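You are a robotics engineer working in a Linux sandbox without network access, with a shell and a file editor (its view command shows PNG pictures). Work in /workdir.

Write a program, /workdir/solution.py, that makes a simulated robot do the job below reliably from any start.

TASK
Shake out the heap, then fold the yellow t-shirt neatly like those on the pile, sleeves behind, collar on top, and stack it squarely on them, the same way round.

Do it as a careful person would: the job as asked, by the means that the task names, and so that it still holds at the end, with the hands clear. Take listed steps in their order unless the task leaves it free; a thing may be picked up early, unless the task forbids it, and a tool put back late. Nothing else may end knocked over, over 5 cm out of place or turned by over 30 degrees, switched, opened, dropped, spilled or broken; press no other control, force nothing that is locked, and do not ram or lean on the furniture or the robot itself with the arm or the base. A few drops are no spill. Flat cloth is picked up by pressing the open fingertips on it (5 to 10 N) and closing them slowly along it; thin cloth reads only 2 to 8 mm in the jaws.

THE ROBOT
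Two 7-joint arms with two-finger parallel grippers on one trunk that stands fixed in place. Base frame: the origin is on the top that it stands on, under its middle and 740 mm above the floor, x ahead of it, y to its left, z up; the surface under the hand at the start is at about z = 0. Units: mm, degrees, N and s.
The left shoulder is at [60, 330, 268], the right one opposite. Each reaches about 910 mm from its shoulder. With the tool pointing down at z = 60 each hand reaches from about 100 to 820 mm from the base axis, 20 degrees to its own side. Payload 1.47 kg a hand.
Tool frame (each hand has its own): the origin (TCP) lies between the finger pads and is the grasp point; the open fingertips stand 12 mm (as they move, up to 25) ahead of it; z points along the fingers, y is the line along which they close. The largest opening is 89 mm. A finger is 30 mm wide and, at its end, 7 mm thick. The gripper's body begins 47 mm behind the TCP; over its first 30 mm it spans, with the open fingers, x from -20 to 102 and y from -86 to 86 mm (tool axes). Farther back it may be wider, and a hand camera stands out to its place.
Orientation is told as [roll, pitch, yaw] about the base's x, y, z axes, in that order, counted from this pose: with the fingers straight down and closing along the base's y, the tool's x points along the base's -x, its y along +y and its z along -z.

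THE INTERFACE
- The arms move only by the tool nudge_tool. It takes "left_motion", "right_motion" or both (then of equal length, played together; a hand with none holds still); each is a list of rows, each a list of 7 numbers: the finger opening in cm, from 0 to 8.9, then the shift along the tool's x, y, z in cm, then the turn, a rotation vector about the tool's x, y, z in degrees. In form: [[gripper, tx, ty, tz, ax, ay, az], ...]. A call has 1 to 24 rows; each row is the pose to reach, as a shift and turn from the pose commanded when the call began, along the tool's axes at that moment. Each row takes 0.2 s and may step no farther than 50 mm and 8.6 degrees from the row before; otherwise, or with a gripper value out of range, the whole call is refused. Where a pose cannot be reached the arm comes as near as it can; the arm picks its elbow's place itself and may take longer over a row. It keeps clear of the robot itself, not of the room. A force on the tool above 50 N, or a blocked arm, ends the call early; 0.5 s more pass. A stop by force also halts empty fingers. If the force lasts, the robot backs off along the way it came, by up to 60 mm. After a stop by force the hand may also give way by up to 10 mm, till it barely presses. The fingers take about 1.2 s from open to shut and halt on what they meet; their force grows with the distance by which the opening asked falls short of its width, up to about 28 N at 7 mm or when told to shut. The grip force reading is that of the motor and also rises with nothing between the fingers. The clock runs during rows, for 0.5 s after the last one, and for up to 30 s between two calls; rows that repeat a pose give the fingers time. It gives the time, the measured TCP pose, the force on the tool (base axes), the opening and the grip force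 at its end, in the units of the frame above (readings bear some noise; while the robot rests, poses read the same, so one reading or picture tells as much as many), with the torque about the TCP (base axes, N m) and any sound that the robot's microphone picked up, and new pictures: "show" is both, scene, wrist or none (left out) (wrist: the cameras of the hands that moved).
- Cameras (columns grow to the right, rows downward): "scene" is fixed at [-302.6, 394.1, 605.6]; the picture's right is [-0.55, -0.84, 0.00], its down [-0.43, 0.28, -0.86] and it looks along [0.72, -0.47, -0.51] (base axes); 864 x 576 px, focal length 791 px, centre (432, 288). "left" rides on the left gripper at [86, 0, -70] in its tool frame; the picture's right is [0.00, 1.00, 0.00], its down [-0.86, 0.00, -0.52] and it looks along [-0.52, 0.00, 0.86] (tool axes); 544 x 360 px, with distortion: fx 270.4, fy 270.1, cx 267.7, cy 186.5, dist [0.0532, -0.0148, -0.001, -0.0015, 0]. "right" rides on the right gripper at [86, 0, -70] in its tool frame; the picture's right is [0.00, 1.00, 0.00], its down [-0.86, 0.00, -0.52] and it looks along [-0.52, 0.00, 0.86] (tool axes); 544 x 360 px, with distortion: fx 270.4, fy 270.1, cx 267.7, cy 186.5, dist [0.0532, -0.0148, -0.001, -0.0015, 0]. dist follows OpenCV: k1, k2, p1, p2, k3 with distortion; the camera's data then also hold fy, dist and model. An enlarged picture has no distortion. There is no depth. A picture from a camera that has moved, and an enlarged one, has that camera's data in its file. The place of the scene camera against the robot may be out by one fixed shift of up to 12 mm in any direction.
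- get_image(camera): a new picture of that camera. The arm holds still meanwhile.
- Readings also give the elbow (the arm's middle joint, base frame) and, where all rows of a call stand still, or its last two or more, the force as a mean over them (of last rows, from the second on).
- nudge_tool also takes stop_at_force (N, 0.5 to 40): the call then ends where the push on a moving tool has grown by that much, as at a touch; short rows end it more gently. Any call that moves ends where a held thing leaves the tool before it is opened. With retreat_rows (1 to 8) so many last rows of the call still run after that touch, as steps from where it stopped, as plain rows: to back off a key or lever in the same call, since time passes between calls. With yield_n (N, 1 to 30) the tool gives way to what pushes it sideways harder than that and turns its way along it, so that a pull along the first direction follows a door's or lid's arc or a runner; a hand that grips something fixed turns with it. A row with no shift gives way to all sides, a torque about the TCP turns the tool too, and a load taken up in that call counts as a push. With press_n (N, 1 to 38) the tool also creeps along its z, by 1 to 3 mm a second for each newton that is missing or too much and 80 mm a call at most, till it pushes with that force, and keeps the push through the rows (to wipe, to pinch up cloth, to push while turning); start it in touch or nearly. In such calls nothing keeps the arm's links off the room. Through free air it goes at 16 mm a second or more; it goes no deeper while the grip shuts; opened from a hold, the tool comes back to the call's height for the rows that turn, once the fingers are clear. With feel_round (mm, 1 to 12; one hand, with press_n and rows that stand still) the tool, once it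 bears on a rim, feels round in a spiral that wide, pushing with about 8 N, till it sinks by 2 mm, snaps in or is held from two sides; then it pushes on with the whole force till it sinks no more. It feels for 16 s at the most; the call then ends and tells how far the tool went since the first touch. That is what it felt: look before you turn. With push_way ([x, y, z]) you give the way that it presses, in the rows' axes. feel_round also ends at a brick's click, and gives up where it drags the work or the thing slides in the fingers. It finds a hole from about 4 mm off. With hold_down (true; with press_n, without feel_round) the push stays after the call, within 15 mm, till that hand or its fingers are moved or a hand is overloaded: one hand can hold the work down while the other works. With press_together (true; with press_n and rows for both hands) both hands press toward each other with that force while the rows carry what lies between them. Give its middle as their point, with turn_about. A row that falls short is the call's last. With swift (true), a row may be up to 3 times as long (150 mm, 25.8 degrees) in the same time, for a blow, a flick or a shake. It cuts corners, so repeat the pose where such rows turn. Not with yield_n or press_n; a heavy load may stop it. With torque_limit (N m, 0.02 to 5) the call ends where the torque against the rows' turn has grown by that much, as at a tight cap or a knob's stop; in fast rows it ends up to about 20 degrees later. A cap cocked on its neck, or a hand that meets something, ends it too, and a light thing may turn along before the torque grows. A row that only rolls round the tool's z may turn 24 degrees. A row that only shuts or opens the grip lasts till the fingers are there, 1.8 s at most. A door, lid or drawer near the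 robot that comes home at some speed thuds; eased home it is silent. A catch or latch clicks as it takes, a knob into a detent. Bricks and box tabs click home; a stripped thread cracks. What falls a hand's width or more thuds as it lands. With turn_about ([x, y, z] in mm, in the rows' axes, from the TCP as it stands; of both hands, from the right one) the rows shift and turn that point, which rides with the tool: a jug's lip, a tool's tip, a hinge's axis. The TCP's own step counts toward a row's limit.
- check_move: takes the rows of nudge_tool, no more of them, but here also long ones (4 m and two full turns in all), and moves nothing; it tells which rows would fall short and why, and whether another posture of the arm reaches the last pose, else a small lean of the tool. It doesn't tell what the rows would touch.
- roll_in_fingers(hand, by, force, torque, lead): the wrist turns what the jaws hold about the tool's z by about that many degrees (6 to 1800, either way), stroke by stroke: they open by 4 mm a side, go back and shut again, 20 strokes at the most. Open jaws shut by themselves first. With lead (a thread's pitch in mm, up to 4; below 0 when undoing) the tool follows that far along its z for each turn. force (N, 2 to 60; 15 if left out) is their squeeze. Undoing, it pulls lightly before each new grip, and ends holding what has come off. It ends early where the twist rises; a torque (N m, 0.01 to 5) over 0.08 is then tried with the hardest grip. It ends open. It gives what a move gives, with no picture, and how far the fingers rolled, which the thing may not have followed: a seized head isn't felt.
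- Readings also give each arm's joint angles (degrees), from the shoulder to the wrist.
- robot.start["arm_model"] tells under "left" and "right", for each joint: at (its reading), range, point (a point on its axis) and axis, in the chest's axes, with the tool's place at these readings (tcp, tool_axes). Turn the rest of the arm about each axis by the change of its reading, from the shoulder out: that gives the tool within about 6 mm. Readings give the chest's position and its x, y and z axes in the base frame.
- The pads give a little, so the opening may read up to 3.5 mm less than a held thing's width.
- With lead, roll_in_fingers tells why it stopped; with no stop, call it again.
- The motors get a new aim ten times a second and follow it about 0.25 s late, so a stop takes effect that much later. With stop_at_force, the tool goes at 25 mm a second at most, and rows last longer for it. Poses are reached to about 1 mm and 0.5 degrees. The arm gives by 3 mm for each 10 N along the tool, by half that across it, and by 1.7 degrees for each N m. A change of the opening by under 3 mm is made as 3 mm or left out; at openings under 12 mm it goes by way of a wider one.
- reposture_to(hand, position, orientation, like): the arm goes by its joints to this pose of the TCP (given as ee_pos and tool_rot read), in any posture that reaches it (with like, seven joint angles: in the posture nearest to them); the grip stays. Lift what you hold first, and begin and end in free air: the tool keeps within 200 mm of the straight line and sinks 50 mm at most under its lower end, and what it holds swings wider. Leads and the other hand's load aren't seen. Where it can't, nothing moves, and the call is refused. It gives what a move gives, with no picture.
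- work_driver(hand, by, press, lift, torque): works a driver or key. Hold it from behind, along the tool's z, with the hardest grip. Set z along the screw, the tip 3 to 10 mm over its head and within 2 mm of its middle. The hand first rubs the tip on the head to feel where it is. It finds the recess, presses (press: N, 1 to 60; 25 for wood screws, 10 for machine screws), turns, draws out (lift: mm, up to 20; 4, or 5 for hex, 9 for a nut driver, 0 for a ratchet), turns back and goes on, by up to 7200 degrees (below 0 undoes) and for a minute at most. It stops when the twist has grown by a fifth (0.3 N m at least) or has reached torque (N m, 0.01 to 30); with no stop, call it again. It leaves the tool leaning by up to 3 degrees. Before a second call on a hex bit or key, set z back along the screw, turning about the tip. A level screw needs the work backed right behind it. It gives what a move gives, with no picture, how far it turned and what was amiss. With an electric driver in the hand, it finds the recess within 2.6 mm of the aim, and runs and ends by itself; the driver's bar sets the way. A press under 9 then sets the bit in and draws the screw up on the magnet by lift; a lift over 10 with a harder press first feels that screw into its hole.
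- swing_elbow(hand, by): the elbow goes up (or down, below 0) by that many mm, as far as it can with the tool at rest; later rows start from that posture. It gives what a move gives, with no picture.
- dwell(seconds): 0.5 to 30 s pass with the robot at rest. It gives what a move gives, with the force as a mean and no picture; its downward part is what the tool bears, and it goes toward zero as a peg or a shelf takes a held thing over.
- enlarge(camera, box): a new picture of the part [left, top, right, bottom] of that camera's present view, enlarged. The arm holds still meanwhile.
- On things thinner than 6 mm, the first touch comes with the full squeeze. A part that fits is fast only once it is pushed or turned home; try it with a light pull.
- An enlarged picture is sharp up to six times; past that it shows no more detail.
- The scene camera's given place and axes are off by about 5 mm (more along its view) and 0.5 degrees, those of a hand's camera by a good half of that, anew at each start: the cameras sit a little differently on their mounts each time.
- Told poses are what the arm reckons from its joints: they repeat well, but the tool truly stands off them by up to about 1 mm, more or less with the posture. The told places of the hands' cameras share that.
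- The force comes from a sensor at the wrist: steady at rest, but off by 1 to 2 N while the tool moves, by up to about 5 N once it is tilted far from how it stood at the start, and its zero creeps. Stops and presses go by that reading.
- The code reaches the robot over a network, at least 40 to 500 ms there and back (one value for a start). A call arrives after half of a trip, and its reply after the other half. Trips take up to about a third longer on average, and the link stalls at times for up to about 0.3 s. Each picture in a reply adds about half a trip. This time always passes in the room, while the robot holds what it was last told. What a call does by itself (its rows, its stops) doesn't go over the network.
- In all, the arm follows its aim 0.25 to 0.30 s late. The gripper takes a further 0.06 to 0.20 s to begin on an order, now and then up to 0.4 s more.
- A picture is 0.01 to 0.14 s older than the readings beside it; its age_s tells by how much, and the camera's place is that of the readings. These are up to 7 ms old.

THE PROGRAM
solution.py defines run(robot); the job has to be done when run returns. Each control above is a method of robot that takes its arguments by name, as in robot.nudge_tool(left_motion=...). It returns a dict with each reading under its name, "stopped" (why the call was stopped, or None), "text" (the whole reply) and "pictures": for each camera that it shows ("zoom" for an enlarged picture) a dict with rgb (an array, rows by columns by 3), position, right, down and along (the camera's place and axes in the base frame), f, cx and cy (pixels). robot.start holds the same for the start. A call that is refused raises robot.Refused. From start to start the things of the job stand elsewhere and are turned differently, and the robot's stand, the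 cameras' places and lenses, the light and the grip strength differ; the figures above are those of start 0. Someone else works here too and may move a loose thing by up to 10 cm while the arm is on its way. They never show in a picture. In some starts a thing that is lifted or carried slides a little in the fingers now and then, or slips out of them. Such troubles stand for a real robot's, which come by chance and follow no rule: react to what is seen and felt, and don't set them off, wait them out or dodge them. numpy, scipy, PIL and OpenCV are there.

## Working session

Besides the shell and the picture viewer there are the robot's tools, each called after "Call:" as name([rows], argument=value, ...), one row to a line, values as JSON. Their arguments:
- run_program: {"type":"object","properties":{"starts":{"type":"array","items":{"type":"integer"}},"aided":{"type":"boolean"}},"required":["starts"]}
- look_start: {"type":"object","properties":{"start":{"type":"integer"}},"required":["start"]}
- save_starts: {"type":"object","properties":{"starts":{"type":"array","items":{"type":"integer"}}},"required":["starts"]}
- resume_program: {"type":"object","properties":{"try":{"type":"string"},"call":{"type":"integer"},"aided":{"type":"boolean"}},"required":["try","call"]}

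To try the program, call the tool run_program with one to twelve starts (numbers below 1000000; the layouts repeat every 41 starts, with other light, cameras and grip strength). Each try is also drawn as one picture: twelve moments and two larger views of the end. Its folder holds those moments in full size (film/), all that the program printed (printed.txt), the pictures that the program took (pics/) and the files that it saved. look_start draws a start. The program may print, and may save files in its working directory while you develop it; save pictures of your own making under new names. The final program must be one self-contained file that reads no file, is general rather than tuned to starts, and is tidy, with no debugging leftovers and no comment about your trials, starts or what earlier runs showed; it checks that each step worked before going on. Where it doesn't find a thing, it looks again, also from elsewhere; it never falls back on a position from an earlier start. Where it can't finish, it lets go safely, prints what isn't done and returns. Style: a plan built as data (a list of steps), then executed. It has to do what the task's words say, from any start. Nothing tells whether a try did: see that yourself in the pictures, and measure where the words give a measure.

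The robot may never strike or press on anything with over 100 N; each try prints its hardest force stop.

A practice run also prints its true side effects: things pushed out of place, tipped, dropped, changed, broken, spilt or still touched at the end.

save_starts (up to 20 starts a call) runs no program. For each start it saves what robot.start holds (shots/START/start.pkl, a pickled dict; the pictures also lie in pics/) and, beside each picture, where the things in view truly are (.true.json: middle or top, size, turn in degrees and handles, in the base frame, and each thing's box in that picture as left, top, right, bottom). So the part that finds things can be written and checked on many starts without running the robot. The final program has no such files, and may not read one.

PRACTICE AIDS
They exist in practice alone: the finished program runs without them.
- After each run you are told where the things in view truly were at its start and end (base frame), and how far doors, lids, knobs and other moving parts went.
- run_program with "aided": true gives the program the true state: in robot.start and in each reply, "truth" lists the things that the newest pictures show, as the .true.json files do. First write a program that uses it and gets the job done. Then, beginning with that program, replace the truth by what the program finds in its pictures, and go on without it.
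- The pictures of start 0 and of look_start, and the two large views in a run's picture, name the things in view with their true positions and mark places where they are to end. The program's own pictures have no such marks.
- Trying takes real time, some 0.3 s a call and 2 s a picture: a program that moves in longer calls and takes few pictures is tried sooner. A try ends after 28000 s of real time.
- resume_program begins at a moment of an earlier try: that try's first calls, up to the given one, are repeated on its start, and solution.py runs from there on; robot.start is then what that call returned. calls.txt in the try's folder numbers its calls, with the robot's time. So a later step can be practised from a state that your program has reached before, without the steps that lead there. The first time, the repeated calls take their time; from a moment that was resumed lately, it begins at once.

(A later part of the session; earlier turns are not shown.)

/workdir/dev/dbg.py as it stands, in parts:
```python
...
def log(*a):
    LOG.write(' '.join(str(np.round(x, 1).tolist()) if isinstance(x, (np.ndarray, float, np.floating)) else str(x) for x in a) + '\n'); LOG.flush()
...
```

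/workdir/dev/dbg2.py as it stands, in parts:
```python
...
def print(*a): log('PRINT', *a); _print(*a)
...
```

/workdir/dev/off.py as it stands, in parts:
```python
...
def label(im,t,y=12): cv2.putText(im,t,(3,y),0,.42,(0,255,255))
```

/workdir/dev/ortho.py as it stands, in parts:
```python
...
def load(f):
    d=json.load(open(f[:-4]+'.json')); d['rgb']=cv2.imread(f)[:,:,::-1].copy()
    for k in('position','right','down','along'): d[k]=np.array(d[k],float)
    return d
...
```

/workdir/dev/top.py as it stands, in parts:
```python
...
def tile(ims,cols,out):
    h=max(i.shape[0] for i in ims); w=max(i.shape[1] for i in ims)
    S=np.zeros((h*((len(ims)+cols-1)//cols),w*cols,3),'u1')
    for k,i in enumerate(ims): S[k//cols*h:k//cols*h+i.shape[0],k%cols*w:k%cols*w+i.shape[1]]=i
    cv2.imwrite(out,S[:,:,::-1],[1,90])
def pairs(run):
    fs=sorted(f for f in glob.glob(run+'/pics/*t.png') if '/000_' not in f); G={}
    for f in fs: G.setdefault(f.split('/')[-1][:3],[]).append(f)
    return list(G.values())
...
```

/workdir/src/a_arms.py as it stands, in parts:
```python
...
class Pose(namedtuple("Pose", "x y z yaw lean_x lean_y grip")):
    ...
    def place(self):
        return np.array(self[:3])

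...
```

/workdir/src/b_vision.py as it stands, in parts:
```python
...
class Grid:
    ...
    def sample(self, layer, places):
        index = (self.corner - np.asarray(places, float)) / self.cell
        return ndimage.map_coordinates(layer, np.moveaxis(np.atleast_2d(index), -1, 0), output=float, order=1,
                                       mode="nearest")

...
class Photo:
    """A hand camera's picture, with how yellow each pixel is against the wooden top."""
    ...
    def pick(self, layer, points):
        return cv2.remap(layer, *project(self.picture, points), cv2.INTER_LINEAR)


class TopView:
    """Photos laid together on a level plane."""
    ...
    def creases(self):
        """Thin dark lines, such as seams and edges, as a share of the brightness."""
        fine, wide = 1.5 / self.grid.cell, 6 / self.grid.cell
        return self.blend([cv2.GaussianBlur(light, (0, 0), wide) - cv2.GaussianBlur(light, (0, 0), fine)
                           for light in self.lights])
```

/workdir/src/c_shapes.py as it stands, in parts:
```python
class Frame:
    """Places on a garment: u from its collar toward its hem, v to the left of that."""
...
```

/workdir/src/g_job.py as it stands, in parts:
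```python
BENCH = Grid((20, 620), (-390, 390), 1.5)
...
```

```bash
cd /workdir; cat dev/sim.py dev/simall.sh dev/strips.py dev/stage.py dev/rgbview.py; ls runs | tail -40
```

```text
# sim.py START "x,y,angle" up|down : the whole plan on the kinematic stand-in, with drawn shapes for the shirt
import sys,os,glob,time; sys.path.insert(0,'/workdir/dev')
from fake import *
st=int(sys.argv[1]); x,y,a=eval(sys.argv[2]); S=NS(up=sys.argv[3]=='up',poly=None)
os.makedirs(f'/tmp/f_start{st}',exist_ok=True); os.chdir(f'/tmp/f_start{st}'); open('log.txt','w')
G={'__name__':'sol'}; Fake.G=G
for f in sorted(glob.glob('/workdir/src/[a-y]_*.py')): exec(compile(open(f).read(),f,'exec'),G)
Job,Folder,Frame,Patch,Block,heading=(G[k] for k in 'Job Folder Frame Patch Block heading'.split())
S.pile=Block(np.array([x,y],float),a,215,174)
HALF=[(11,0),(0,58),(36,143),(135,205),(190,180),(185,161),(425,161)]
def shirt(F,folded=()):
    sides=[[(u,s*v) for u,v in ([(11,0),(0,58),(14,92),(425,92)] if s in folded else HALF)] for s in (1,-1)]
    S.F=F; S.folded=folded; return F.place(*np.array(sides[0]+sides[1][::-1],float).T)
def box(x0,x1,y0,y1): return np.array([(x0,y0),(x1,y0),(x1,y1),(x0,y1)],float)
S.poly=Frame((230,40 if y>0 else -10),30).place(*np.array([(-115,0),(-50,75),(50,75),(115,0),(50,-75),(-50,-75)],float).T)
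def after(name,f):
    o=getattr(Folder,name)
    def g(s,*a,**k): r=o(s,*a,**k); f(r,*a,**k); return r
    setattr(Folder,name,g)
def sl(r,p,tips,d):
    S.poly=box(215,505,-160,160) if d>0 else box(155,440,-160,160)
    if hasattr(S,'F'): S.up=False
after('shake_by_sleeves',sl)
after('shake_by_hem',lambda r,p,d,**k:setattr(S,'poly',shirt(Frame((530,0),180) if d<0 else Frame((85,0),0))))
def tq(r,p,tips):
    a,b=sorted(r.values(),key=lambda p:p[0]); s=-np.sign(a[1]); S.poly=np.array([a+[-24,-10*s],b+[24,-10*s],b+[-10,200*s],a+[10,200*s]])
after('turn_by_sleeves',tq)
def fo(r,e,c,way,*a):
    if abs(way[1])>.7: S.poly=shirt(S.F,S.folded+(int(np.sign(-way@S.F.side)),))
    else: S.poly=box(c[0]-221,c[0],-92,92)
after('fold',fo)
after('push',lambda r,*a:r and setattr(S,'pile',r._replace(length=215,width=174)))
class View:
    def __init__(s,photos,grid,z=3): s.grid=grid; s.photos=photos
    def patches(s,least):
        b=S.pile; ms=[s.grid.fill(S.poly),s.grid.fill(b.place(np.array([-1,1,1,-1])*b.length/2,np.array([-1,-1,1,1])*b.width/2))]
        return [m for m in ms if m.sum()*s.grid.cell**2>least]
G['TopView']=View; G['Photo']=lambda p:p
G['collar_lines']=lambda p,b:[3,1] if abs(G['wrap'](b.angle-S.pile.angle))<90 else [1,3]
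Job.shows_front=lambda j:S.up
for f in ('dbg','dbg2'): exec(compile(open(f'/workdir/dev/{f}.py').read(),f,'exec'),G)
if 'PILE' in os.environ: G['PLAN'][:]=[s for s in G['PLAN'] if 'pile' in s.name]
G['Spy'].shirt=lambda s:None
G['run'](Fake(st,[pairs('/workdir/runs/011_start4')[1]]))
cd /workdir
CASES=${CASES:-"4 151,-535,9 up;8 66,-511,8 down;9 176,-593,17 up;0 305,506,182 up;1 279,573,214 down;2 386,479,147 down"}
IFS=';'; for c in $CASES; do IFS=' '; set -- $c; python dev/sim.py $1 $2 $3 >/dev/null; echo "--- $c"; grep -E "$PAT" /tmp/f_start$1/log.txt | cut -c1-${W:-200}; done
# strips.py runs... : edges of the strip against the flat shirt's frame
import sys; sys.path.insert(0,'/workdir/dev')
from stage import *
for r in sys.argv[1:]:
    L=looks(r); k=[i for i,(s,p) in enumerate(L) if 'one side' in s]
    if not k: continue
    k=k[-1]
    def patch(p,z):
        v=TopView([Photo(load(f)) for f in p],BENCH,z); return min((Patch(v,m) for m in v.patches(12000)),key=lambda p:abs(p.middle[1]))
    P0=patch(L[k-1][1],3); F,_=fit_outline(P0); US=(50,110,170,250,330,400)
    def edges(P,s): return [int(round(s*F.local(P.edge(F.place(u),s*F.side))[1])) for u in US]
    P1=patch(L[k][1],8); P2=patch(L[k+1][1],8)
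    u=F.local(P2.rim)[0]
    print(r[9:],np.round(F.collar),round(wrap(F.angle,90)),'flat',edges(P0,1)[1::4],edges(P0,-1)[1::4],'| 1st',edges(P1,1),'other',edges(P1,-1)[-1],'| 2nd',edges(P2,1)[1::4],edges(P2,-1),'u',round(u.min()),round(u.max()))
# stage.py cols res "step name" k runs... : the k-th look (slice) inside that step, from the log's order
import sys,re; sys.path.insert(0,'/workdir/dev')
from off import *
G=lib(); G.pop('__name__'); globals().update(G)
def looks(r):
    P=[p for p in pairs(r) if len(p)==2]; out=[]; step=None; k=0
    for l in open(r+'/log.txt'):
        if l.startswith('====='): step=l[6:].strip()
        if l.startswith('#') and "'show': 'wrist'" in l and '| l ' in l and '| r ' in l and k<len(P): out.append((step,P[k])); k+=1
    return out
def picture(p,W,res,z=5):
    v=TopView([Photo(load(f)) for f in p],Grid(W[:2],W[2:],res),z); pts=v.grid.points(z)
    ims=np.array([ph.pick(np.asarray(ph.picture['rgb']),pts) for ph in v.photos]).astype(float)
    both=(v.trust>0).all(0)
    for im in ims: im*=(np.array([150,135,70])/np.median(im[both&v.cloth],0)) if (both&v.cloth).sum()>50 else 1
    im=np.clip((ims*v.trust[...,None]).sum(0)/np.maximum(v.trust.sum(0),1e-12)[...,None],0,255).astype('u1')
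    return im,v
if __name__=='__main__':
    cols=int(sys.argv[1]); res=float(sys.argv[2]); sel=eval('slice(%s)'%sys.argv[4]); ims=[]
    W=[int(x) for x in os.environ.get('WIN','50,560,-250,250').split(',')]
    for r in sys.argv[5:]:
        for s,p in [x for x in looks(r) if re.search(sys.argv[3],x[0])][sel]:
            im,v=picture(p,W,res); label(im,r.split('/')[-1][4:]+' '+p[0].split('/')[-1][:3]); ims.append(im)
    tile(ims,cols,'/workdir/pics/a.jpg')
# rgbview.py cols width n runs... : the last n one-hand pictures of each run, cropped round the middle
import sys,glob; sys.path.insert(0,'/workdir/dev')
from off import *
G=lib(); globals().update(G)
cols=int(sys.argv[1]); res=float(sys.argv[2]); sel=eval('slice(%s)'%sys.argv[3]); ims=[]
for r in sys.argv[4:]:
    for p in [p for p in pairs(r) if len(p)==1][sel]:
        c=load(p[0]); z=55; o=np.array(c['position']); a=np.array(c['along']); m=(o+a*(z-o[2])/a[2])[:2]
        v=TopView([Photo(c)],Grid(m[0]+np.array([-170,170]),m[1]+np.array([-170,170]),res),z)
        im=rgb(v); im=np.clip(im*(150/np.percentile(im,90)),0,255).astype('u1'); label(im,r.split('/')[-1]+' '+p[0].split('/')[-1][:3]); ims.append(im)
tile(ims,cols,'/workdir/pics/a.jpg')
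028_start9
029_start4
030_start4
031_start4
032_start0
032_start1
032_start11
032_start18
032_start2
032_start26
032_start3
032_start4
032_start5
032_start6
032_start8
032_start9
033_start11
033_start12
033_start16
033_start17
033_start18
033_start24
033_start26
033_start4
033_start5
033_start7
033_start8
033_start9
034_start10
034_start11
034_start16
034_start17
034_start21
034_start23
034_start27
034_start28
034_start29
034_start4
034_start7
034_start8
```

```bash
cd /workdir && cat dev/off.py dev/fake.py; for r in runs/032_*; do echo "== $r"; python - "$r" <<'E'
import sys,re
step=None
for l in open(sys.argv[1]+'/log.txt'):
    if l.startswith('====='): step=l[6:].strip()
    es=[int(x) for x in re.findall(r' e(-?\d+) j',l)]
    if es and min(es)<-72 and 'pile' not in step: print(step,'|',l[:260].strip())
E
done
```

```text
import sys,glob,json,os
sys.path.insert(0,'/workdir/dev')
from top import load,pairs,tile
import numpy as np,cv2
def lib(*parts):
    G={'__name__':'lib'}
    for f in sorted(glob.glob('/workdir/src/[a-y]_*.py')):
        if not parts or os.path.basename(f)[0] in parts: exec(compile(open(f).read(),f,'exec'),G)
    return G
def rgb(view):
    pts=view.grid.points(view.z)
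    ims=np.array([p.pick(np.asarray(p.picture['rgb']),pts) for p in view.photos])
    k=view.trust.argmax(0)
    return np.take_along_axis(ims,k[None,:,:,None],0)[0].copy()
def px(grid,p): 
    i=(grid.corner-np.asarray(p)[:2])/grid.cell
    return int(round(i[1])),int(round(i[0]))
def outline(im,mask,col=(255,0,0)):
    cs,_=cv2.findContours(mask.astype('u1'),cv2.RETR_LIST,cv2.CHAIN_APPROX_NONE); cv2.drawContours(im,cs,-1,col,1)
def poly(im,grid,P,col=(0,255,255),closed=True):
    cv2.polylines(im,[np.array([px(grid,p) for p in P])],closed,col,1)
def label(im,t,y=12): cv2.putText(im,t,(3,y),0,.42,(0,255,255))
# kinematic stand-in for the robot: catches Python errors and row-limit violations before a real try
import sys,os,pickle,glob,json
sys.path.insert(0,'/workdir/dev')
from top import load,pairs
import numpy as np
from scipy.spatial.transform import Rotation as Rot
R0=np.diag([-1.,1,-1])
from types import SimpleNamespace as NS
class Fake:
    class Refused(Exception): pass
    def __init__(s,start,looks):
        s.start=pickle.load(open(f'/workdir/shots/{start}/start.pkl','rb')); s.d=dict(s.start); s.looks=looks; s.k=0
        s.d['truth']=s.start['truth']=json.load(open(os.environ.get('TRUTH','/workdir/shots/3/pics/000_scene.true.json'))); s.d['time']=0
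        if not isinstance(s.d['truth'],list): s.d['truth']=s.start['truth']=s.d['truth']['things']
    def check_move(s,**k):
        for h in('left','right'): assert len(k.get(h+'_motion',[]))<=24
        return {'text':'every row is in reach'}
    def nudge_tool(s,show='none',**k):
        d=s.d=dict(s.d); d['stopped']=None; d['text']=''; lim=3 if k.get('swift') else 1
        hs=[h for h in('left','right') if h+'_motion' in k]
        assert len({len(k[h+'_motion']) for h in hs})==1
        for h in hs:
            r=np.array(k[h+'_motion']); assert 1<=len(r)<=24,len(r); assert r[:,0].min()>=0 and r[:,0].max()<=8.9
            assert np.linalg.norm(np.diff(np.vstack([[0,0,0],r[:,1:4]]),axis=0),axis=1).max()<=5*lim
            q=Rot.from_rotvec(np.vstack([[0,0,0],r[:,4:]]),degrees=True); assert np.degrees((q[:-1].inv()*q[1:]).magnitude()).max()<=8.6*lim
            e=r[len(r)//2] if 'stop_at_force' in k else r[-1]
            if 'stop_at_force' in k: d['stopped']='force'
            R=Rot.from_euler('xyz',d[h+'_tool_rot'],degrees=True).as_matrix()@R0
            p0=np.array(d[h+'_ee_pos']); d[h+'_ee_pos']=(np.array(d[h+'_ee_pos'])+R@e[1:4]*10).tolist()
            d[h+'_tool_rot']=Rot.from_matrix(R@Rot.from_rotvec(e[4:],degrees=True).as_matrix()@R0).as_euler('xyz',degrees=True).tolist(); d[h+'_width']=max(4,e[0]*10)
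            arm=s.G['Arm'](s.start['arm_model'][h],s.start['chest position']); tr=[]
            for e in r[:len(r)//2+1] if 'stop_at_force' in k else r: tr.append(NS(place=p0+R@e[1:4]*10,axes=R@Rot.from_rotvec(e[4:],degrees=True).as_matrix(),grip=0))
            q,b,_=arm.follow(np.array(d[h+'_joint angles']),tr); d[h+'_joint angles']=q.tolist(); d[h+'_elbow']=b[-1,-1].tolist()
        d['time']=round(d['time']+.2*len(r)+.7,1)
        if show!='none':
            P=s.looks[min(s.k,len(s.looks)-1)]; s.k+=len(hs)==2
            d['pictures']={('left' if 'left' in f else 'right'):load(f) for f in P}
        return d
    def reposture_to(s,hand,position,orientation,like):
        d=s.d=dict(s.d); arm=s.G['Arm'](s.start['arm_model'][hand],s.start['chest position'])
        q,b,_=arm.follow(np.array(like),[NS(place=np.array(position),axes=Rot.from_euler('xyz',orientation,degrees=True).as_matrix()@R0,grip=0)]*4)
        d[hand+'_joint angles']=q.tolist(); d[hand+'_elbow']=b[-1,-1].tolist(); d[hand+'_ee_pos']=list(position); d[hand+'_tool_rot']=list(orientation); return d
    def swing_elbow(s,hand,by):
        d=s.d=dict(s.d); arm=s.G['Arm'](s.start['arm_model'][hand],s.start['chest position'])
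        q=arm.elbow_raised(np.array(d[hand+'_joint angles'])); d[hand+'_joint angles']=q.tolist(); d[hand+'_elbow']=arm.chain(q)[2][3].tolist(); return d
    def enlarge(s,**k): return dict(s.d,pictures={'zoom':s.d['pictures']['left']})
    def get_image(s,**k): return s.d
    def dwell(s,**k): return s.d
if __name__=='__main__':
    st=int(sys.argv[1]); looks=[pairs('/workdir/runs/'+a.split(':')[0])[int(i)] for a in sys.argv[2:] for i in a.split(':')[1].split(',')]
    os.makedirs(f'/tmp/f_start{st}',exist_ok=True); os.chdir(f'/tmp/f_start{st}'); open('log.txt','w')
    G={'__name__':'sol'}; exec(compile(open('/workdir/solution.py').read(),'/workdir/solution.py','exec'),G); Fake.G=G; G['run'](Fake(st,looks))
== runs/032_start0
spread the shirt | #38 [565s t=93.8] nudge   | l [131, 137, 117] [8, 0, 90] F[0.0, -0.3, -0.3] w45.6 e-53 j54,-48,10,173,17,59,-39 | r [130, -135, 119] [8, 0, 89] F[-0.4, 0.0, 0.0] w45.6 e-109 j39,-51,27,172,31,64,131
== runs/032_start1
spread the shirt | #38 [495s t=85.2] nudge   | l [132, 128, 117] [6, 0, 90] F[-0.1, 0.3, -0.1] w45.1 e-19 j64,-46,2,173,8,56,-30 | r [131, -131, 119] [6, 0, 89] F[-0.3, 0.2, -0.2] w45.1 e-98 j43,-50,26,172,28,62,135
== runs/032_start11
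spread the shirt | #37 [460s t=75.9] nudge   | l [130, 135, 118] [8, 0, 90] F[0.1, 0.0, 0.6] w45.2 e-47 j56,-47,9,173,16,59,-37 | r [130, -135, 118] [8, 0, 90] F[-0.1, 0.3, 0.3] w45.2 e-96 j43,-50,24,172,28,63,134
== runs/032_start18
spread the shirt | #36 [580s t=84.6] nudge   | l [130, 126, 119] [4, 0, 90] F[0.0, -0.1, -0.3] w45.5 e-53 j56,-48,14,173,17,57,-35 | r [130, -127, 118] [4, 0, 90] F[-0.1, 0.3, 0.2] w44.4 e-97 j44,-50,27,172,28,60,138
== runs/032_start2
== runs/032_start26
== runs/032_start3
spread the shirt | #37 [506s t=82.2] nudge   | l [130, 134, 118] [8, 0, 90] F[0.0, 0.1, 0.2] w45.2 e-25 j62,-46,2,173,10,58,-33 | r [129, -134, 120] [8, 0, 90] F[0.3, 0.1, -0.1] w44.8 e-93 j43,-50,23,172,27,63,134
== runs/032_start4
spread the shirt | #37 [580s t=88.3] nudge   | l [131, 130, 118] [6, 0, 90] F[-0.2, -0.2, 0.1] w45.1 e-17 j64,-46,1,173,8,56,-29 | r [129, -132, 119] [6, 0, 90] F[0.2, 0.0, -0.3] w44.5 e-100 j43,-50,26,172,28,62,135
== runs/032_start5
== runs/032_start6
spread the shirt | #37 [501s t=84.8] nudge   | l [130, 130, 118] [6, 0, 90] F[0.3, 0.7, 0.2] w44.7 e-27 j62,-47,4,173,10,57,-31 | r [131, -129, 118] [6, 0, 90] F[-0.1, -0.2, -0.5] w44.7 e-90 j45,-49,24,172,27,60,136
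== runs/032_start8
spread the shirt | #35 [488s t=75.0] nudge   | l [130, 133, 119] [8, 0, 90] F[0.2, 0.0, -0.2] w44.8 e-63 j51,-47,14,172,20,60,-41 | r [130, -132, 120] [8, 0, 89] F[0.3, 0.3, 0.3] w45.2 e-93 j43,-49,23,171,27,63,135
turn it face down | #75 [1121s t=166.1] nudge   | l [129, 135, 119] [8, 0, 90] F[0.3, 0.0, -0.6] w44.8 e-37 j59,-47,5,173,13,58,-34 | r [130, -136, 119] [8, 0, 90] F[0.1, -0.5, 0.2] w45.2 e-99 j42,-50,24,172,28,63,133
== runs/032_start9
spread the shirt | #35 [463s t=77.5] nudge   | l [130, 131, 119] [6, 0, 90] F[-0.2, -0.2, 0.4] w45.3 e-57 j54,-48,13,173,18,58,-37 | r [130, -130, 118] [6, 0, 90] F[-0.3, 0.0, -0.1] w45.0 e-92 j45,-50,24,172,27,61,136
```

```bash
cd /workdir && grep -h -i "hardest" runs/032_*/printed.txt runs/034_*/printed.txt | head -30; cat runs/032_start4/printed.txt | tail -20; grep -v "^#\|rooms\|why" runs/032_start4/log.txt | cut -c1-220 | head -80
```

```text
check failed: stack the shirt
===== find the pile
BLOCK [152.7, -536.1] 8.4 214.7 172.7
COLLAR [3.6, 1.3]
    piles [([151.0, -535.0, 31.0], 9.0), ([140.0, -546.0, 10.0], 6.0)]
    truth [[227.0, -71.0, 1.0], [218.0, 1.0, 1.0], [321.0, 57.0, 1.0], [146.0, -47.0, 1.0]] neck [245.0, 92.0, 5.0] open 0.2 top 111.0
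PILE [152.7, -536.1] 8.4 214.7 172.7 expected [161.4, -495.9]
CHECK find the pile ok
===== shake out the heap
    truth [[227.0, -71.0, 1.0], [218.0, 1.0, 1.0], [321.0, 57.0, 1.0], [146.0, -47.0, 1.0]] neck [245.0, 92.0, 5.0] open 0.2 top 111.0
LOOK [227.3, 7.0] 26255
    truth [[227.0, -170.0, 2.0], [235.0, 143.0, 9.0], [486.0, 204.0, 14.0], [471.0, -205.0, 18.0]] neck [373.0, -8.0, 6.0] open 0.6 top 35.0
LOOK [369.7, -20.0] 88630
HEM [240.5, 134.5] [231.9, -164.1] 298.7
CHECK shake out the heap ok
===== spread the shirt
HEM [240.5, 134.5] [231.9, -164.1] 298.7
    truth [[92.0, -154.0, 2.0], [100.0, 158.0, 7.0], [407.0, 174.0, 7.0], [383.0, -168.0, 11.0]] neck [517.0, -13.0, -6.0] open 0.9 top 38.0
LOOK [312.5, -5.3] 132120
FIT () [525.6, -12.0] 178.8 miss 5.0 10.5
CHECK spread the shirt ok
===== turn it face down
FACE down [525.6, -12.0] 178.8
FIT () [525.6, -12.0] 178.8 miss 5.0 10.5
FACE down [525.6, -12.0] 178.8
CHECK turn it face down ok
===== fold one side in
    truth [[94.0, -52.0, 22.0], [99.0, 157.0, 6.0], [407.0, 174.0, 7.0], [381.0, -19.0, 16.0]] neck [517.0, -14.0, -6.0] open 0.7 top 36.0
LOOK [310.5, 30.1] 103381
FIT (1,) [522.4, -12.5] 178.9 miss 4.1 13.6
CHECK fold one side in ok
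===== fold the other side in
    truth [[91.0, -50.0, 19.0], [100.0, 30.0, 18.0], [394.0, -4.0, 17.0], [380.0, -65.0, 16.0]] neck [516.0, -16.0, -5.0] open 0.5 top 41.0
LOOK [303.2, -11.3] 72328
FIT (1, -1) [520.7, -19.5] 177.7 miss 3.7 8.7
CHECK fold the other side in ok
===== fold it in half
    truth [[90.0, -48.0, 6.0], [103.0, 29.0, 8.0], [140.0, 36.0, 12.0], [188.0, -68.0, 20.0]] neck [55.0, -1.0, 3.0] open 0.3 top 36.0
LOOK [171.7, -5.6] 36828
BLOCK [167.0, -5.3] 0.3 219.0 177.9
CHECK fold it in half ok
===== draw the pile near
BLOCK [152.7, -537.7] 8.4 213.9 173.0
COLLAR [3.6, 1.2]
    piles [([151.0, -535.0, 31.0], 9.0), ([140.0, -546.0, 10.0], 6.0)]
    truth [[90.0, -48.0, 6.0], [103.0, 29.0, 8.0], [140.0, 36.0, 12.0], [188.0, -68.0, 20.0]] neck [55.0, -1.0, 3.0] open 0.3 top 36.0
PILE [152.7, -537.7] 8.4 213.9 173.0 expected [152.7, -536.1] 8.4
BLOCK [332.8, -245.0] 2.6 252.2 169.8
COLLAR [4.4, 1.2]
    piles [([351.0, -245.0, 31.0], 2.0), ([295.0, -249.0, 10.0], 1.0)]
    truth [[90.0, -48.0, 6.0], [103.0, 29.0, 8.0], [140.0, 36.0, 12.0], [188.0, -68.0, 20.0]] neck [55.0, -1.0, 3.0] open 0.3 top 36.0
PILE [332.8, -245.0] 2.6 252.2 169.8 expected [365, -250] 0.0
CHECK draw the pile near ok
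===== stack the shirt
    truth [[90.0, -48.0, 6.0], [103.0, 29.0, 8.0], [140.0, 36.0, 12.0], [188.0, -68.0, 20.0]] neck [55.0, -1.0, 3.0] open 0.3 top 36.0
LOOK [171.3, -5.8] 36655
BLOCK [165.6, -5.6] 0.5 218.7 177.1
BLOCK [331.0, -248.8] 7.2 249.1 181.4
COLLAR [4.0, 2.0]
    piles [([352.0, -245.0, 31.0], 1.0), ([295.0, -249.0, 10.0], 1.0)]
    truth [[258.0, -289.0, 53.0], [273.0, -222.0, 52.0], [302.0, -216.0, 57.0], [341.0, -293.0, 59.0]] neck [235.0, -266.0, 36.0] open 0.3 top 81.0
PILE [331.0, -248.8] 7.2 249.1 181.4 expected [332.8, -245.0] 2.6
CHECK stack the shirt FAILED
PRINT check failed: stack the shirt
===== push the pile back
PUSH -90.0 [292.8, -483.8] -2.3
BLOCK [295.3, -487.1] 6.1 254.8 180.6
COLLAR [4.2, 1.9]
    piles [([314.0, -483.0, 31.0], -2.0), ([258.0, -479.0, 10.0], -1.0)]
    truth [[218.0, -524.0, 52.0], [235.0, -457.0, 51.0], [265.0, -453.0, 56.0], [300.0, -533.0, 59.0]] neck [195.0, -500.0, 35.0] open 0.3 top 80.0
PILE [295.3, -487.1] 6.1 254.8 180.6 expected [292.8, -483.8] -2.3
PUSH -180.0 [152.6, -537.4] 8.5
BLOCK [145.9, -548.9] 9.4 230.4 193.0
COLLAR [3.2, 2.2]
    piles [([157.0, -543.0, 31.0], 9.0), ([145.0, -529.0, 10.0], 4.0)]
    truth [[65.0, -606.0, 52.0], [69.0, -537.0, 51.0], [98.0, -526.0, 56.0], [148.0, -598.0, 59.0]] neck [43.0, -585.0, 30.0] open 0.3 top 80.0
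PILE [145.9, -548.9] 9.4 230.4 193.0 expected [152.6, -537.4] 8.5
CHECK push the pile back ok
END
```

```bash
cd /workdir && for r in runs/032_*; do echo "== $r"; awk '/===== fold the other/{p=1} /===== draw/{p=0} p' $r/log.txt | grep -v "^#\|truth\|LOOK\|=====\|CHECK" | cut -c1-200; done; python dev/strips.py runs/032_*
```

```text
== runs/032_start0
    rooms [6, 13, 13, 13, 13, 13, 13, 13, 7, 34] 0.3s
    rooms [16, 47] 0.0s
FIT (1, -1) [89.3, 5.4] -0.8 miss 2.1 6.9
    rooms [19] 0.0s
BLOCK [195.0, 5.2] -2.0 212.1 182.1
== runs/032_start1
    rooms [-8, 30] 0.1s
    rooms [7, 47] 0.0s
FIT (1, -1) [86.2, -9.8] 1.5 miss 2.1 5.5
    rooms [18] 0.1s
BLOCK [174.9, -7.6] 2.3 219.2 181.7
== runs/032_start11
    rooms [15, 14, 10, 11, 15, 13, 9, 11, 17, 37] 0.3s
    rooms [-5, 47] 0.0s
FIT (1, -1) [518.8, -8.4] 178.3 miss 2.6 9.2
    rooms [20] 0.0s
BLOCK [150.5, 3.2] 2.6 234.0 186.4
== runs/032_start18
    rooms [17, 31] 0.1s
    rooms [9, 10, 44] 0.1s
FIT (1, -1) [522.9, -14.4] 178.0 miss 4.1 13.0
    rooms [20] 0.1s
BLOCK [168.9, -7.2] 0.2 227.4 176.6
== runs/032_start2
    rooms [-11, 33] 0.1s
    rooms [13, 47] 0.0s
FIT (1, -1) [88.0, -14.0] 1.6 miss 2.6 7.4
    rooms [19] 0.0s
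BLOCK [189.8, -8.0] 1.2 201.7 182.4
== runs/032_start26
    rooms [13, 11, 5, 6, 13, 10, 5, 6, 17, 36] 0.4s
    rooms [-11, 45] 0.0s
FIT (1, -1) [517.4, -11.6] 179.6 miss 3.7 10.9
    rooms [19] 0.1s
BLOCK [162.5, -6.0] 0.1 215.1 196.6
== runs/032_start3
    rooms [-7, 20] 0.1s
    rooms [0, 47] 0.0s
FIT (1, -1) [91.2, -41.6] 5.6 miss 2.2 7.2
    rooms [2, 2, 2, 2, -120, -117, -122, -108, -108, -117, -113, -110] 0.5s
    why [(0, 'left', 'fixed', 2, [50, 7, 1], [97, 36, 77, 96, -1, 12, 36], [68, -25, 21, 173, 23, 20, -17])]
    SHORT 
PRINT fold it in half the left hand did not reach its place
END
== runs/032_start4
    rooms [9, 7, -2, -1, 9, 5, -3, -1, 13, 36] 0.3s
    rooms [-10, 46] 0.0s
FIT (1, -1) [520.7, -19.5] 177.7 miss 3.7 8.7
    rooms [19] 0.1s
BLOCK [167.0, -5.3] 0.3 219.0 177.9
== runs/032_start5
    rooms [-7, 24] 0.1s
    rooms [11, 47] 0.0s
FIT (1, -1) [87.5, -13.5] 2.3 miss 3.3 8.2
    rooms [19] 0.0s
BLOCK [175.1, -9.1] 2.6 212.3 176.4
== runs/032_start6
    rooms [-7, 32] 0.1s
    rooms [10, 47] 0.0s
FIT (1, -1) [90.1, 2.1] -0.7 miss 5.0 10.1
    rooms [19] 0.0s
BLOCK [191.0, 2.2] -0.3 204.5 170.3
== runs/032_start8
    rooms [19] 0.0s
    rooms [10, 11, 47] 0.1s
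FIT (1, -1) [523.9, -2.9] 178.0 miss 2.6 7.6
    rooms [17, 17, 17, 18] 0.2s
    SHORT 
PRINT fold it in half the left hand did not reach its place
END
== runs/032_start9
    rooms [19] 0.0s
    rooms [15, 18, 47] 0.1s
FIT (1, -1) [518.5, 1.5] 179.8 miss 2.6 5.9
    rooms [-120, -121, -121, -121, -112, -120, -108, -114] 0.3s
    why [(0, 'arms', -108, [10, 9, 9], [[458, -14, 155, 67, 0, -9, 40], [460, 16, 155, -68, 1, 9, 40]])]
PRINT fold it in half out of reach
END
start0 [84.  2.] 0 flat [188, 159] [175, 161] | 1st [93, 92, 91, 94, 93, 91] other 161 | 2nd [92, 96] [84, 85, 88, 91, 91, 94] u -1 437
start1 [82. -7.] 1 flat [200, 162] [189, 160] | 1st [86, 86, 85, 90, 93, 93] other 158 | 2nd [88, 93] [95, 93, 91, 93, 95, 92] u 1 436
start11 [523.   5.] 180 flat [230, 164] [207, 163] | 1st [92, 91, 90, 94, 97, 94] other 160 | 2nd [99, 94] [71, 77, 80, 88, 96, 94] u 5 433
start18 [528.  -8.] 180 flat [191, 155] [195, 156] | 1st [88, 87, 84, 88, 87, 76] other 154 | 2nd [91, 79] [78, 79, 83, 90, 92, 90] u 6 429
start2 [ 83. -19.] 2 flat [205, 168] [203, 159] | 1st [95, 92, 90, 93, 98, 97] other 159 | 2nd [93, 99] [84, 86, 86, 88, 92, 90] u 3 441
start26 [525.   3.] 181 flat [209, 160] [205, 161] | 1st [101, 97, 96, 100, 101, 100] other 159 | 2nd [99, 102] [67, 73, 78, 82, 90, 95] u 2 436
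start3 [ 87. -34.] 4 flat [230, 165] [176, 153] | 1st [85, 87, 86, 93, 97, 96] other 151 | 2nd [87, 96] [96, 95, 95, 95, 93, 84] u 0 437
start4 [526. -12.] 179 flat [187, 154] [202, 158] | 1st [88, 90, 88, 90, 93, 86] other 158 | 2nd [93, 85] [76, 77, 81, 83, 88, 86] u 4 434
start5 [ 81. -13.] 2 flat [195, 165] [202, 160] | 1st [89, 88, 87, 91, 95, 97] other 158 | 2nd [89, 96] [84, 85, 85, 84, 88, 85] u 1 437
start6 [83.  0.] 0 flat [193, 153] [189, 158] | 1st [84, 86, 85, 87, 84, 83] other 156 | 2nd [88, 81] [84, 82, 83, 88, 88, 83] u 3 436
start8 [528.   6.] 181 flat [198, 154] [200, 160] | 1st [94, 92, 90, 89, 84, 69] other 159 | 2nd [93, 71] [82, 85, 88, 91, 98, 100] u 5 432
start9 [525.   5.] 181 flat [195, 159] [203, 161] | 1st [89, 88, 88, 91, 92, 90] other 161 | 2nd [91, 88] [83, 85, 85, 89, 92, 91] u 9 432
```

```bash
cd /workdir && WIN=30,560,-170,170 python dev/stage.py 6 1.15 "other side|in half" " 0,2" runs/032_start{0,1,2,5,6,4,11,18,26}
```

```text
(no output)
```

View /workdir/pics/a.jpg

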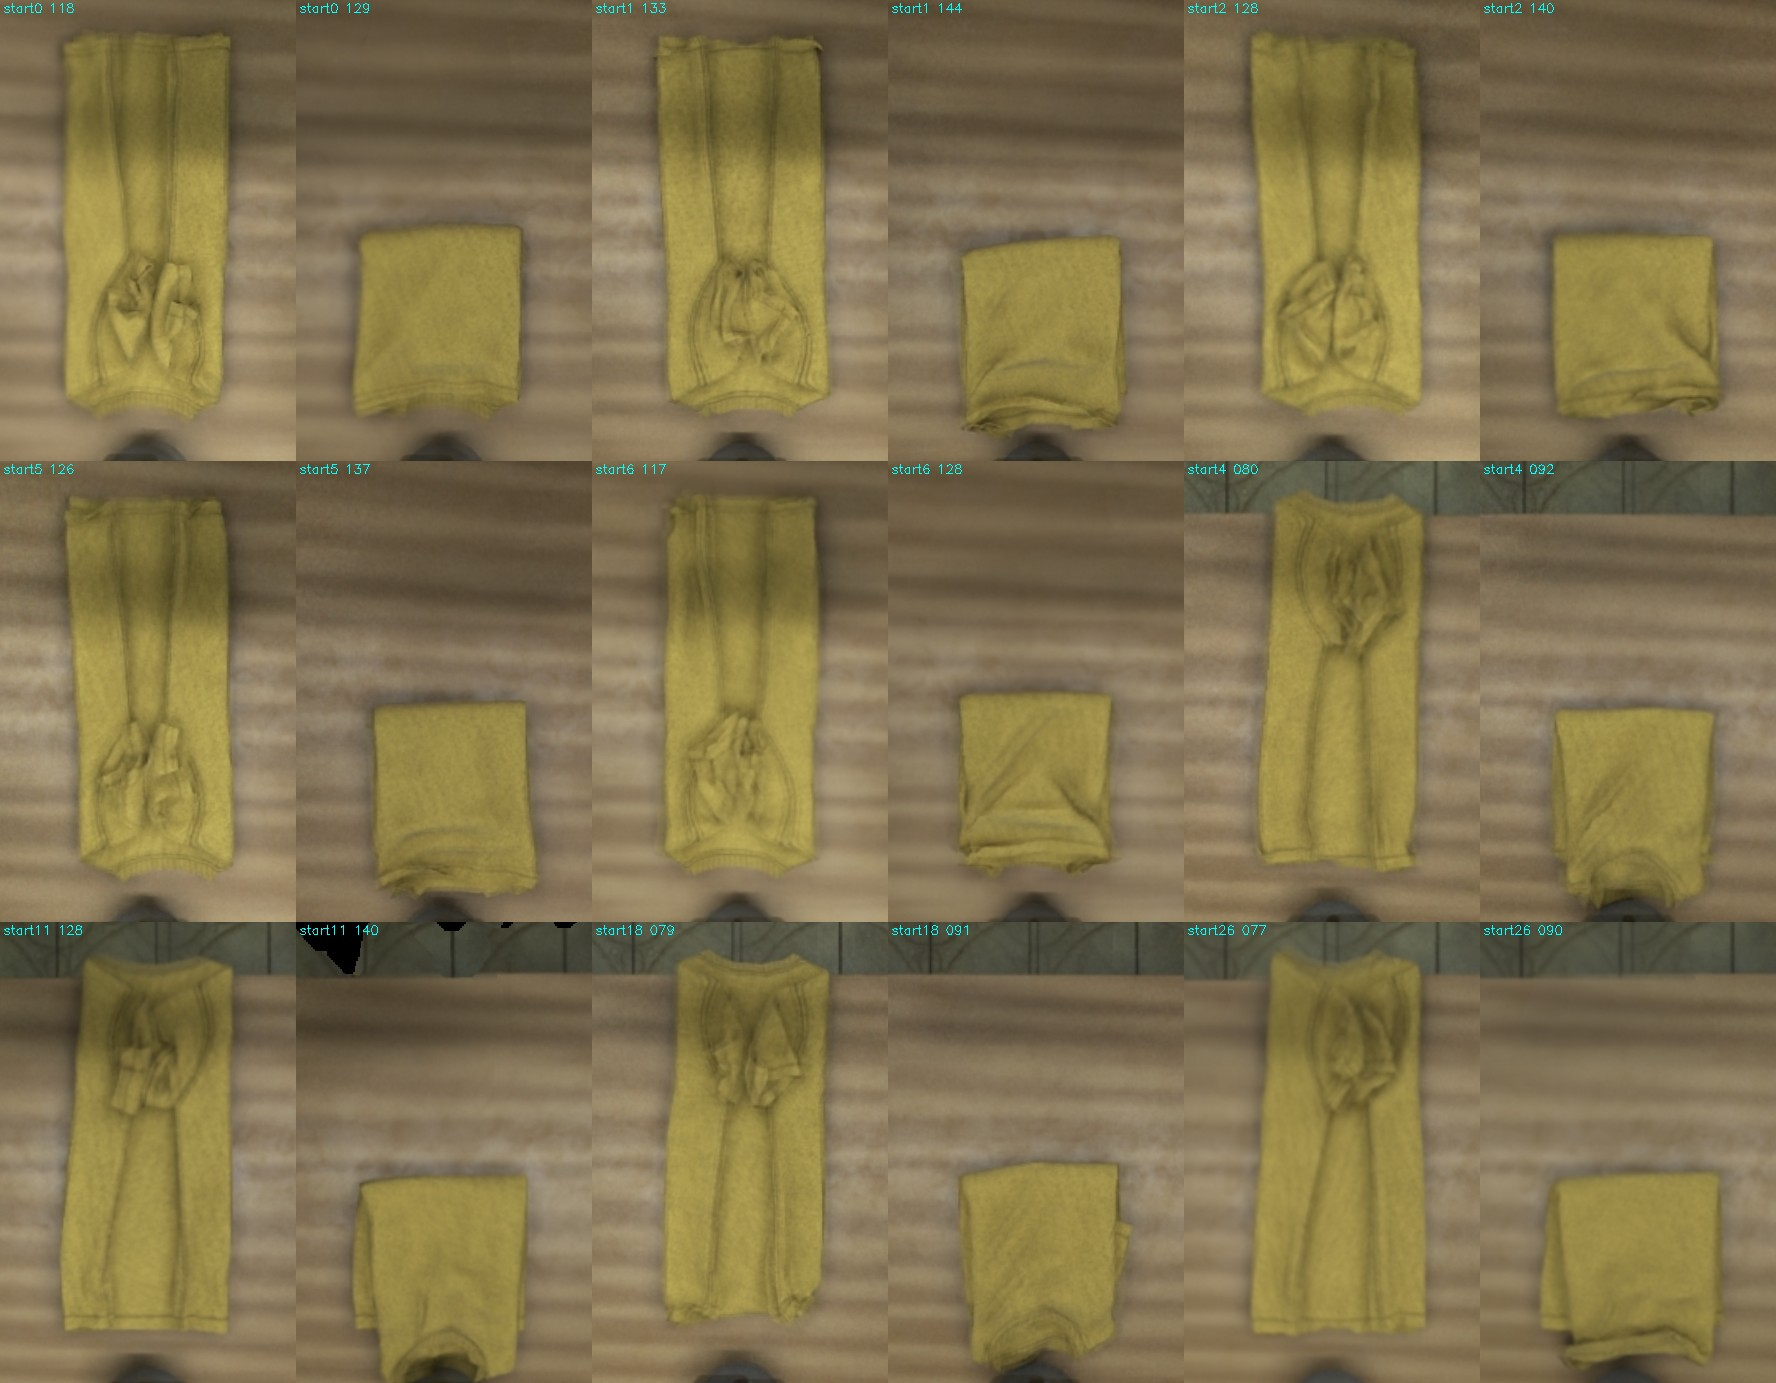

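```bash
cd /workdir && cat > dev/faces.py <<'E'
# faces.py runs... : collects (photos, frame, label) of flat shirts from logs -> /tmp/faces.pkl ; draws crops
import sys,re,pickle; sys.path.insert(0,'/workdir/dev')
from stage import *
def cases(r):
    P=[p for p in pairs(r) if len(p)==2]; k=0; out={}; up=None
    for l in open(r+'/log.txt'):
        if l.startswith('#') and "'show': 'wrist'" in l and '| l ' in l and '| r ' in l: k+=1
        if l.startswith('FACE'):
            m=re.match(r'FACE (\w+) (\[.*?\]) (\S+)',l); out[k-1]=(P[k-1],m[1]=='up',eval(m[2]),float(m[3]))
    return list(out.values())
if __name__=='__main__':
    C=[c for r in sys.argv[1:] for c in cases(r)]; pickle.dump(C,open('/tmp/faces.pkl','wb')); ims=[]
    for p,up,collar,angle in sorted(C,key=lambda c:(c[1],c[2][0]>300)):
        F=Frame(collar,angle); u,v=np.meshgrid(np.arange(-15,115,.75),np.arange(-95,95,.75),indexing='ij')
        pts=np.dstack([F.place(u,v),np.full(u.shape,3)])
        ph=[Photo(load(f)) for f in p]; im=np.mean([q.pick(q.light,pts) for q in ph],0)
        im=np.clip(128+500*(im-cv2.GaussianBlur(im,(0,0),12)),0,255).astype('u1'); im=np.dstack([im]*3).copy()
        label(im,p[0].split('/')[1][4:]+(' UP' if up else ' down')); ims.append(im)
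    tile(ims,7,'/workdir/pics/a.jpg')
E
python dev/faces.py runs/032_*
```

```text
(no output)
```

View /workdir/pics/a.jpg

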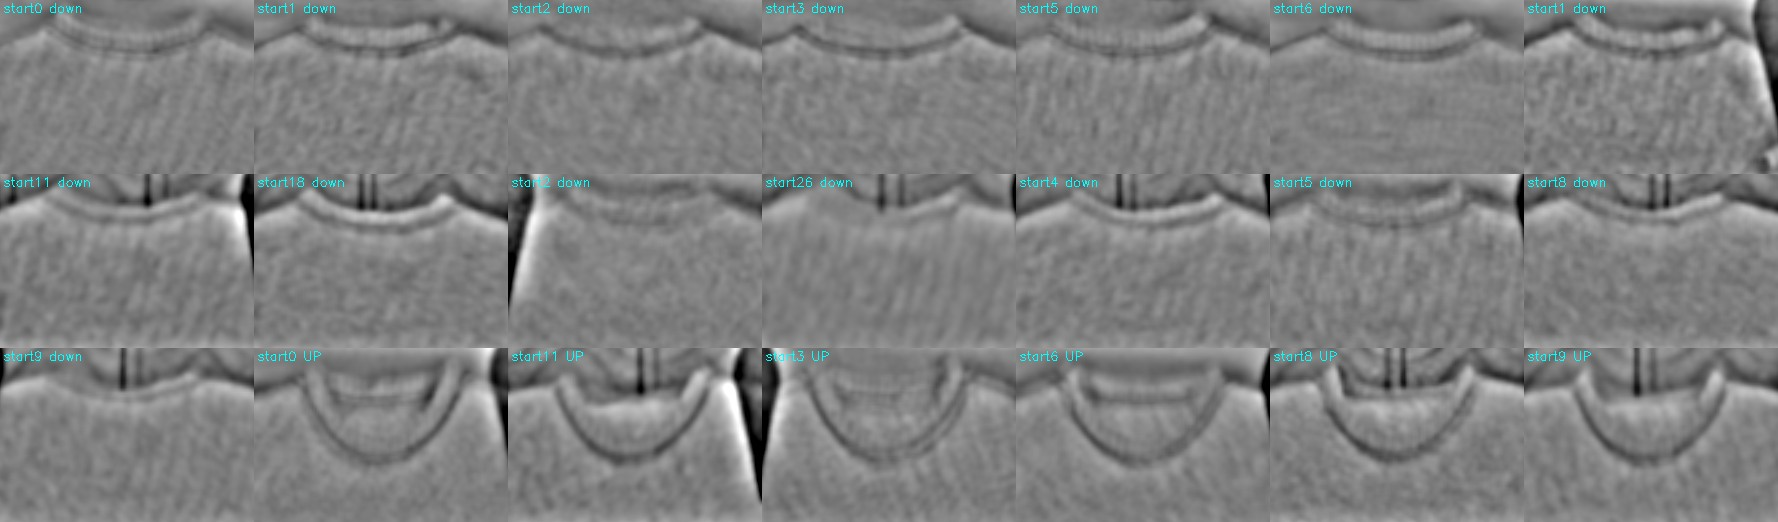

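```bash
cd /workdir && cat > dev/faces2.py <<'E'
import sys,pickle; sys.path.insert(0,'/workdir/dev')
from stage import *
C=pickle.load(open('/tmp/faces.pkl','rb'))
for p,up,collar,angle in sorted(C,key=lambda c:(c[1],c[2][0]>300)):
    F=Frame(collar,angle); view=TopView([Photo(load(f)) for f in p],BENCH,3); lines=view.creases()
    v=np.linspace(-40,40,33); out=[]
    for k in (0.011,0.014,0.017):
        sc={(u,s):BENCH.sample(lines,F.place(u-k*v**2,v+s)) for u in range(58,84,2) for s in range(-10,11,2)}
        b=max(sc,key=lambda a:sc[a].mean()); out.append((b,round(100*sc[b].mean(),2),round(100*max(np.median(x) for x in sc.values()),2)))
    print(p[0].split('/')[1][4:],up,out)
E
python dev/faces2.py
```

```text
start0 False [((70, -10), np.float64(0.38), np.float64(0.38)), ((70, -8), np.float64(0.45), np.float64(0.51)), ((68, -2), np.float64(0.44), np.float64(0.52))]
start1 False [((70, -10), np.float64(0.43), np.float64(0.42)), ((72, -10), np.float64(0.57), np.float64(0.34)), ((74, -10), np.float64(0.53), np.float64(0.4))]
start2 False [((58, 0), np.float64(0.38), np.float64(0.37)), ((60, 0), np.float64(0.47), np.float64(0.53)), ((62, -2), np.float64(0.45), np.float64(0.58))]
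start3 False [((58, 6), np.float64(0.28), np.float64(0.43)), ((72, -10), np.float64(0.3), np.float64(0.32)), ((70, -4), np.float64(0.36), np.float64(0.37))]
start5 False [((58, 2), np.float64(0.28), np.float64(0.43)), ((58, 4), np.float64(0.3), np.float64(0.48)), ((70, -6), np.float64(0.4), np.float64(0.45))]
start6 False [((74, -8), np.float64(0.4), np.float64(0.39)), ((74, -4), np.float64(0.4), np.float64(0.52)), ((74, -2), np.float64(0.37), np.float64(0.45))]
start1 False [((74, -10), np.float64(0.47), np.float64(0.7)), ((76, -10), np.float64(0.39), np.float64(0.48)), ((76, -6), np.float64(0.3), np.float64(0.45))]
start11 False [((66, -10), np.float64(0.64), np.float64(0.68)), ((66, -10), np.float64(0.74), np.float64(0.85)), ((68, -10), np.float64(0.73), np.float64(0.83))]
start18 False [((72, -10), np.float64(0.75), np.float64(0.9)), ((74, -10), np.float64(0.82), np.float64(0.92)), ((72, -4), np.float64(0.79), np.float64(0.84))]
start2 False [((70, -2), np.float64(0.28), np.float64(0.46)), ((68, 8), np.float64(0.26), np.float64(0.54)), ((68, 10), np.float64(0.26), np.float64(0.31))]
start26 False [((66, -10), np.float64(0.43), np.float64(0.61)), ((66, -8), np.float64(0.48), np.float64(0.54)), ((68, -8), np.float64(0.5), np.float64(0.59))]
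start4 False [((72, -10), np.float64(0.88), np.float64(1.07)), ((70, -4), np.float64(0.88), np.float64(1.02)), ((72, -4), np.float64(0.88), np.float64(0.98))]
start5 False [((58, 6), np.float64(0.07), np.float64(0.31)), ((58, 4), np.float64(0.13), np.float64(0.32)), ((64, 4), np.float64(0.22), np.float64(0.43))]
start8 False [((66, -10), np.float64(0.58), np.float64(0.72)), ((66, -10), np.float64(0.69), np.float64(0.75)), ((66, -6), np.float64(0.76), np.float64(0.77))]
start9 False [((66, -10), np.float64(0.44), np.float64(0.7)), ((68, -10), np.float64(0.51), np.float64(0.68)), ((68, -10), np.float64(0.55), np.float64(0.67))]
start0 True [((66, 0), np.float64(3.41), np.float64(3.14)), ((68, 0), np.float64(3.56), np.float64(3.22)), ((72, 0), np.float64(3.25), np.float64(3.17))]
start11 True [((66, -4), np.float64(4.96), np.float64(5.36)), ((68, -4), np.float64(5.44), np.float64(5.68)), ((70, -4), np.float64(5.06), np.float64(5.27))]
start3 True [((68, 0), np.float64(2.86), np.float64(3.11)), ((70, 0), np.float64(2.89), np.float64(2.91)), ((68, -6), np.float64(3.05), np.float64(2.88))]
start6 True [((68, -2), np.float64(3.8), np.float64(3.65)), ((70, -4), np.float64(4.12), np.float64(3.97)), ((70, -6), np.float64(3.94), np.float64(3.92))]
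start8 True [((64, -2), np.float64(4.61), np.float64(4.71)), ((66, -2), np.float64(5.21), np.float64(5.12)), ((68, -2), np.float64(5.04), np.float64(5.13))]
start9 True [((66, -4), np.float64(4.52), np.float64(4.76)), ((68, -4), np.float64(5.01), np.float64(5.3)), ((70, -4), np.float64(4.74), np.float64(5.03))]
```

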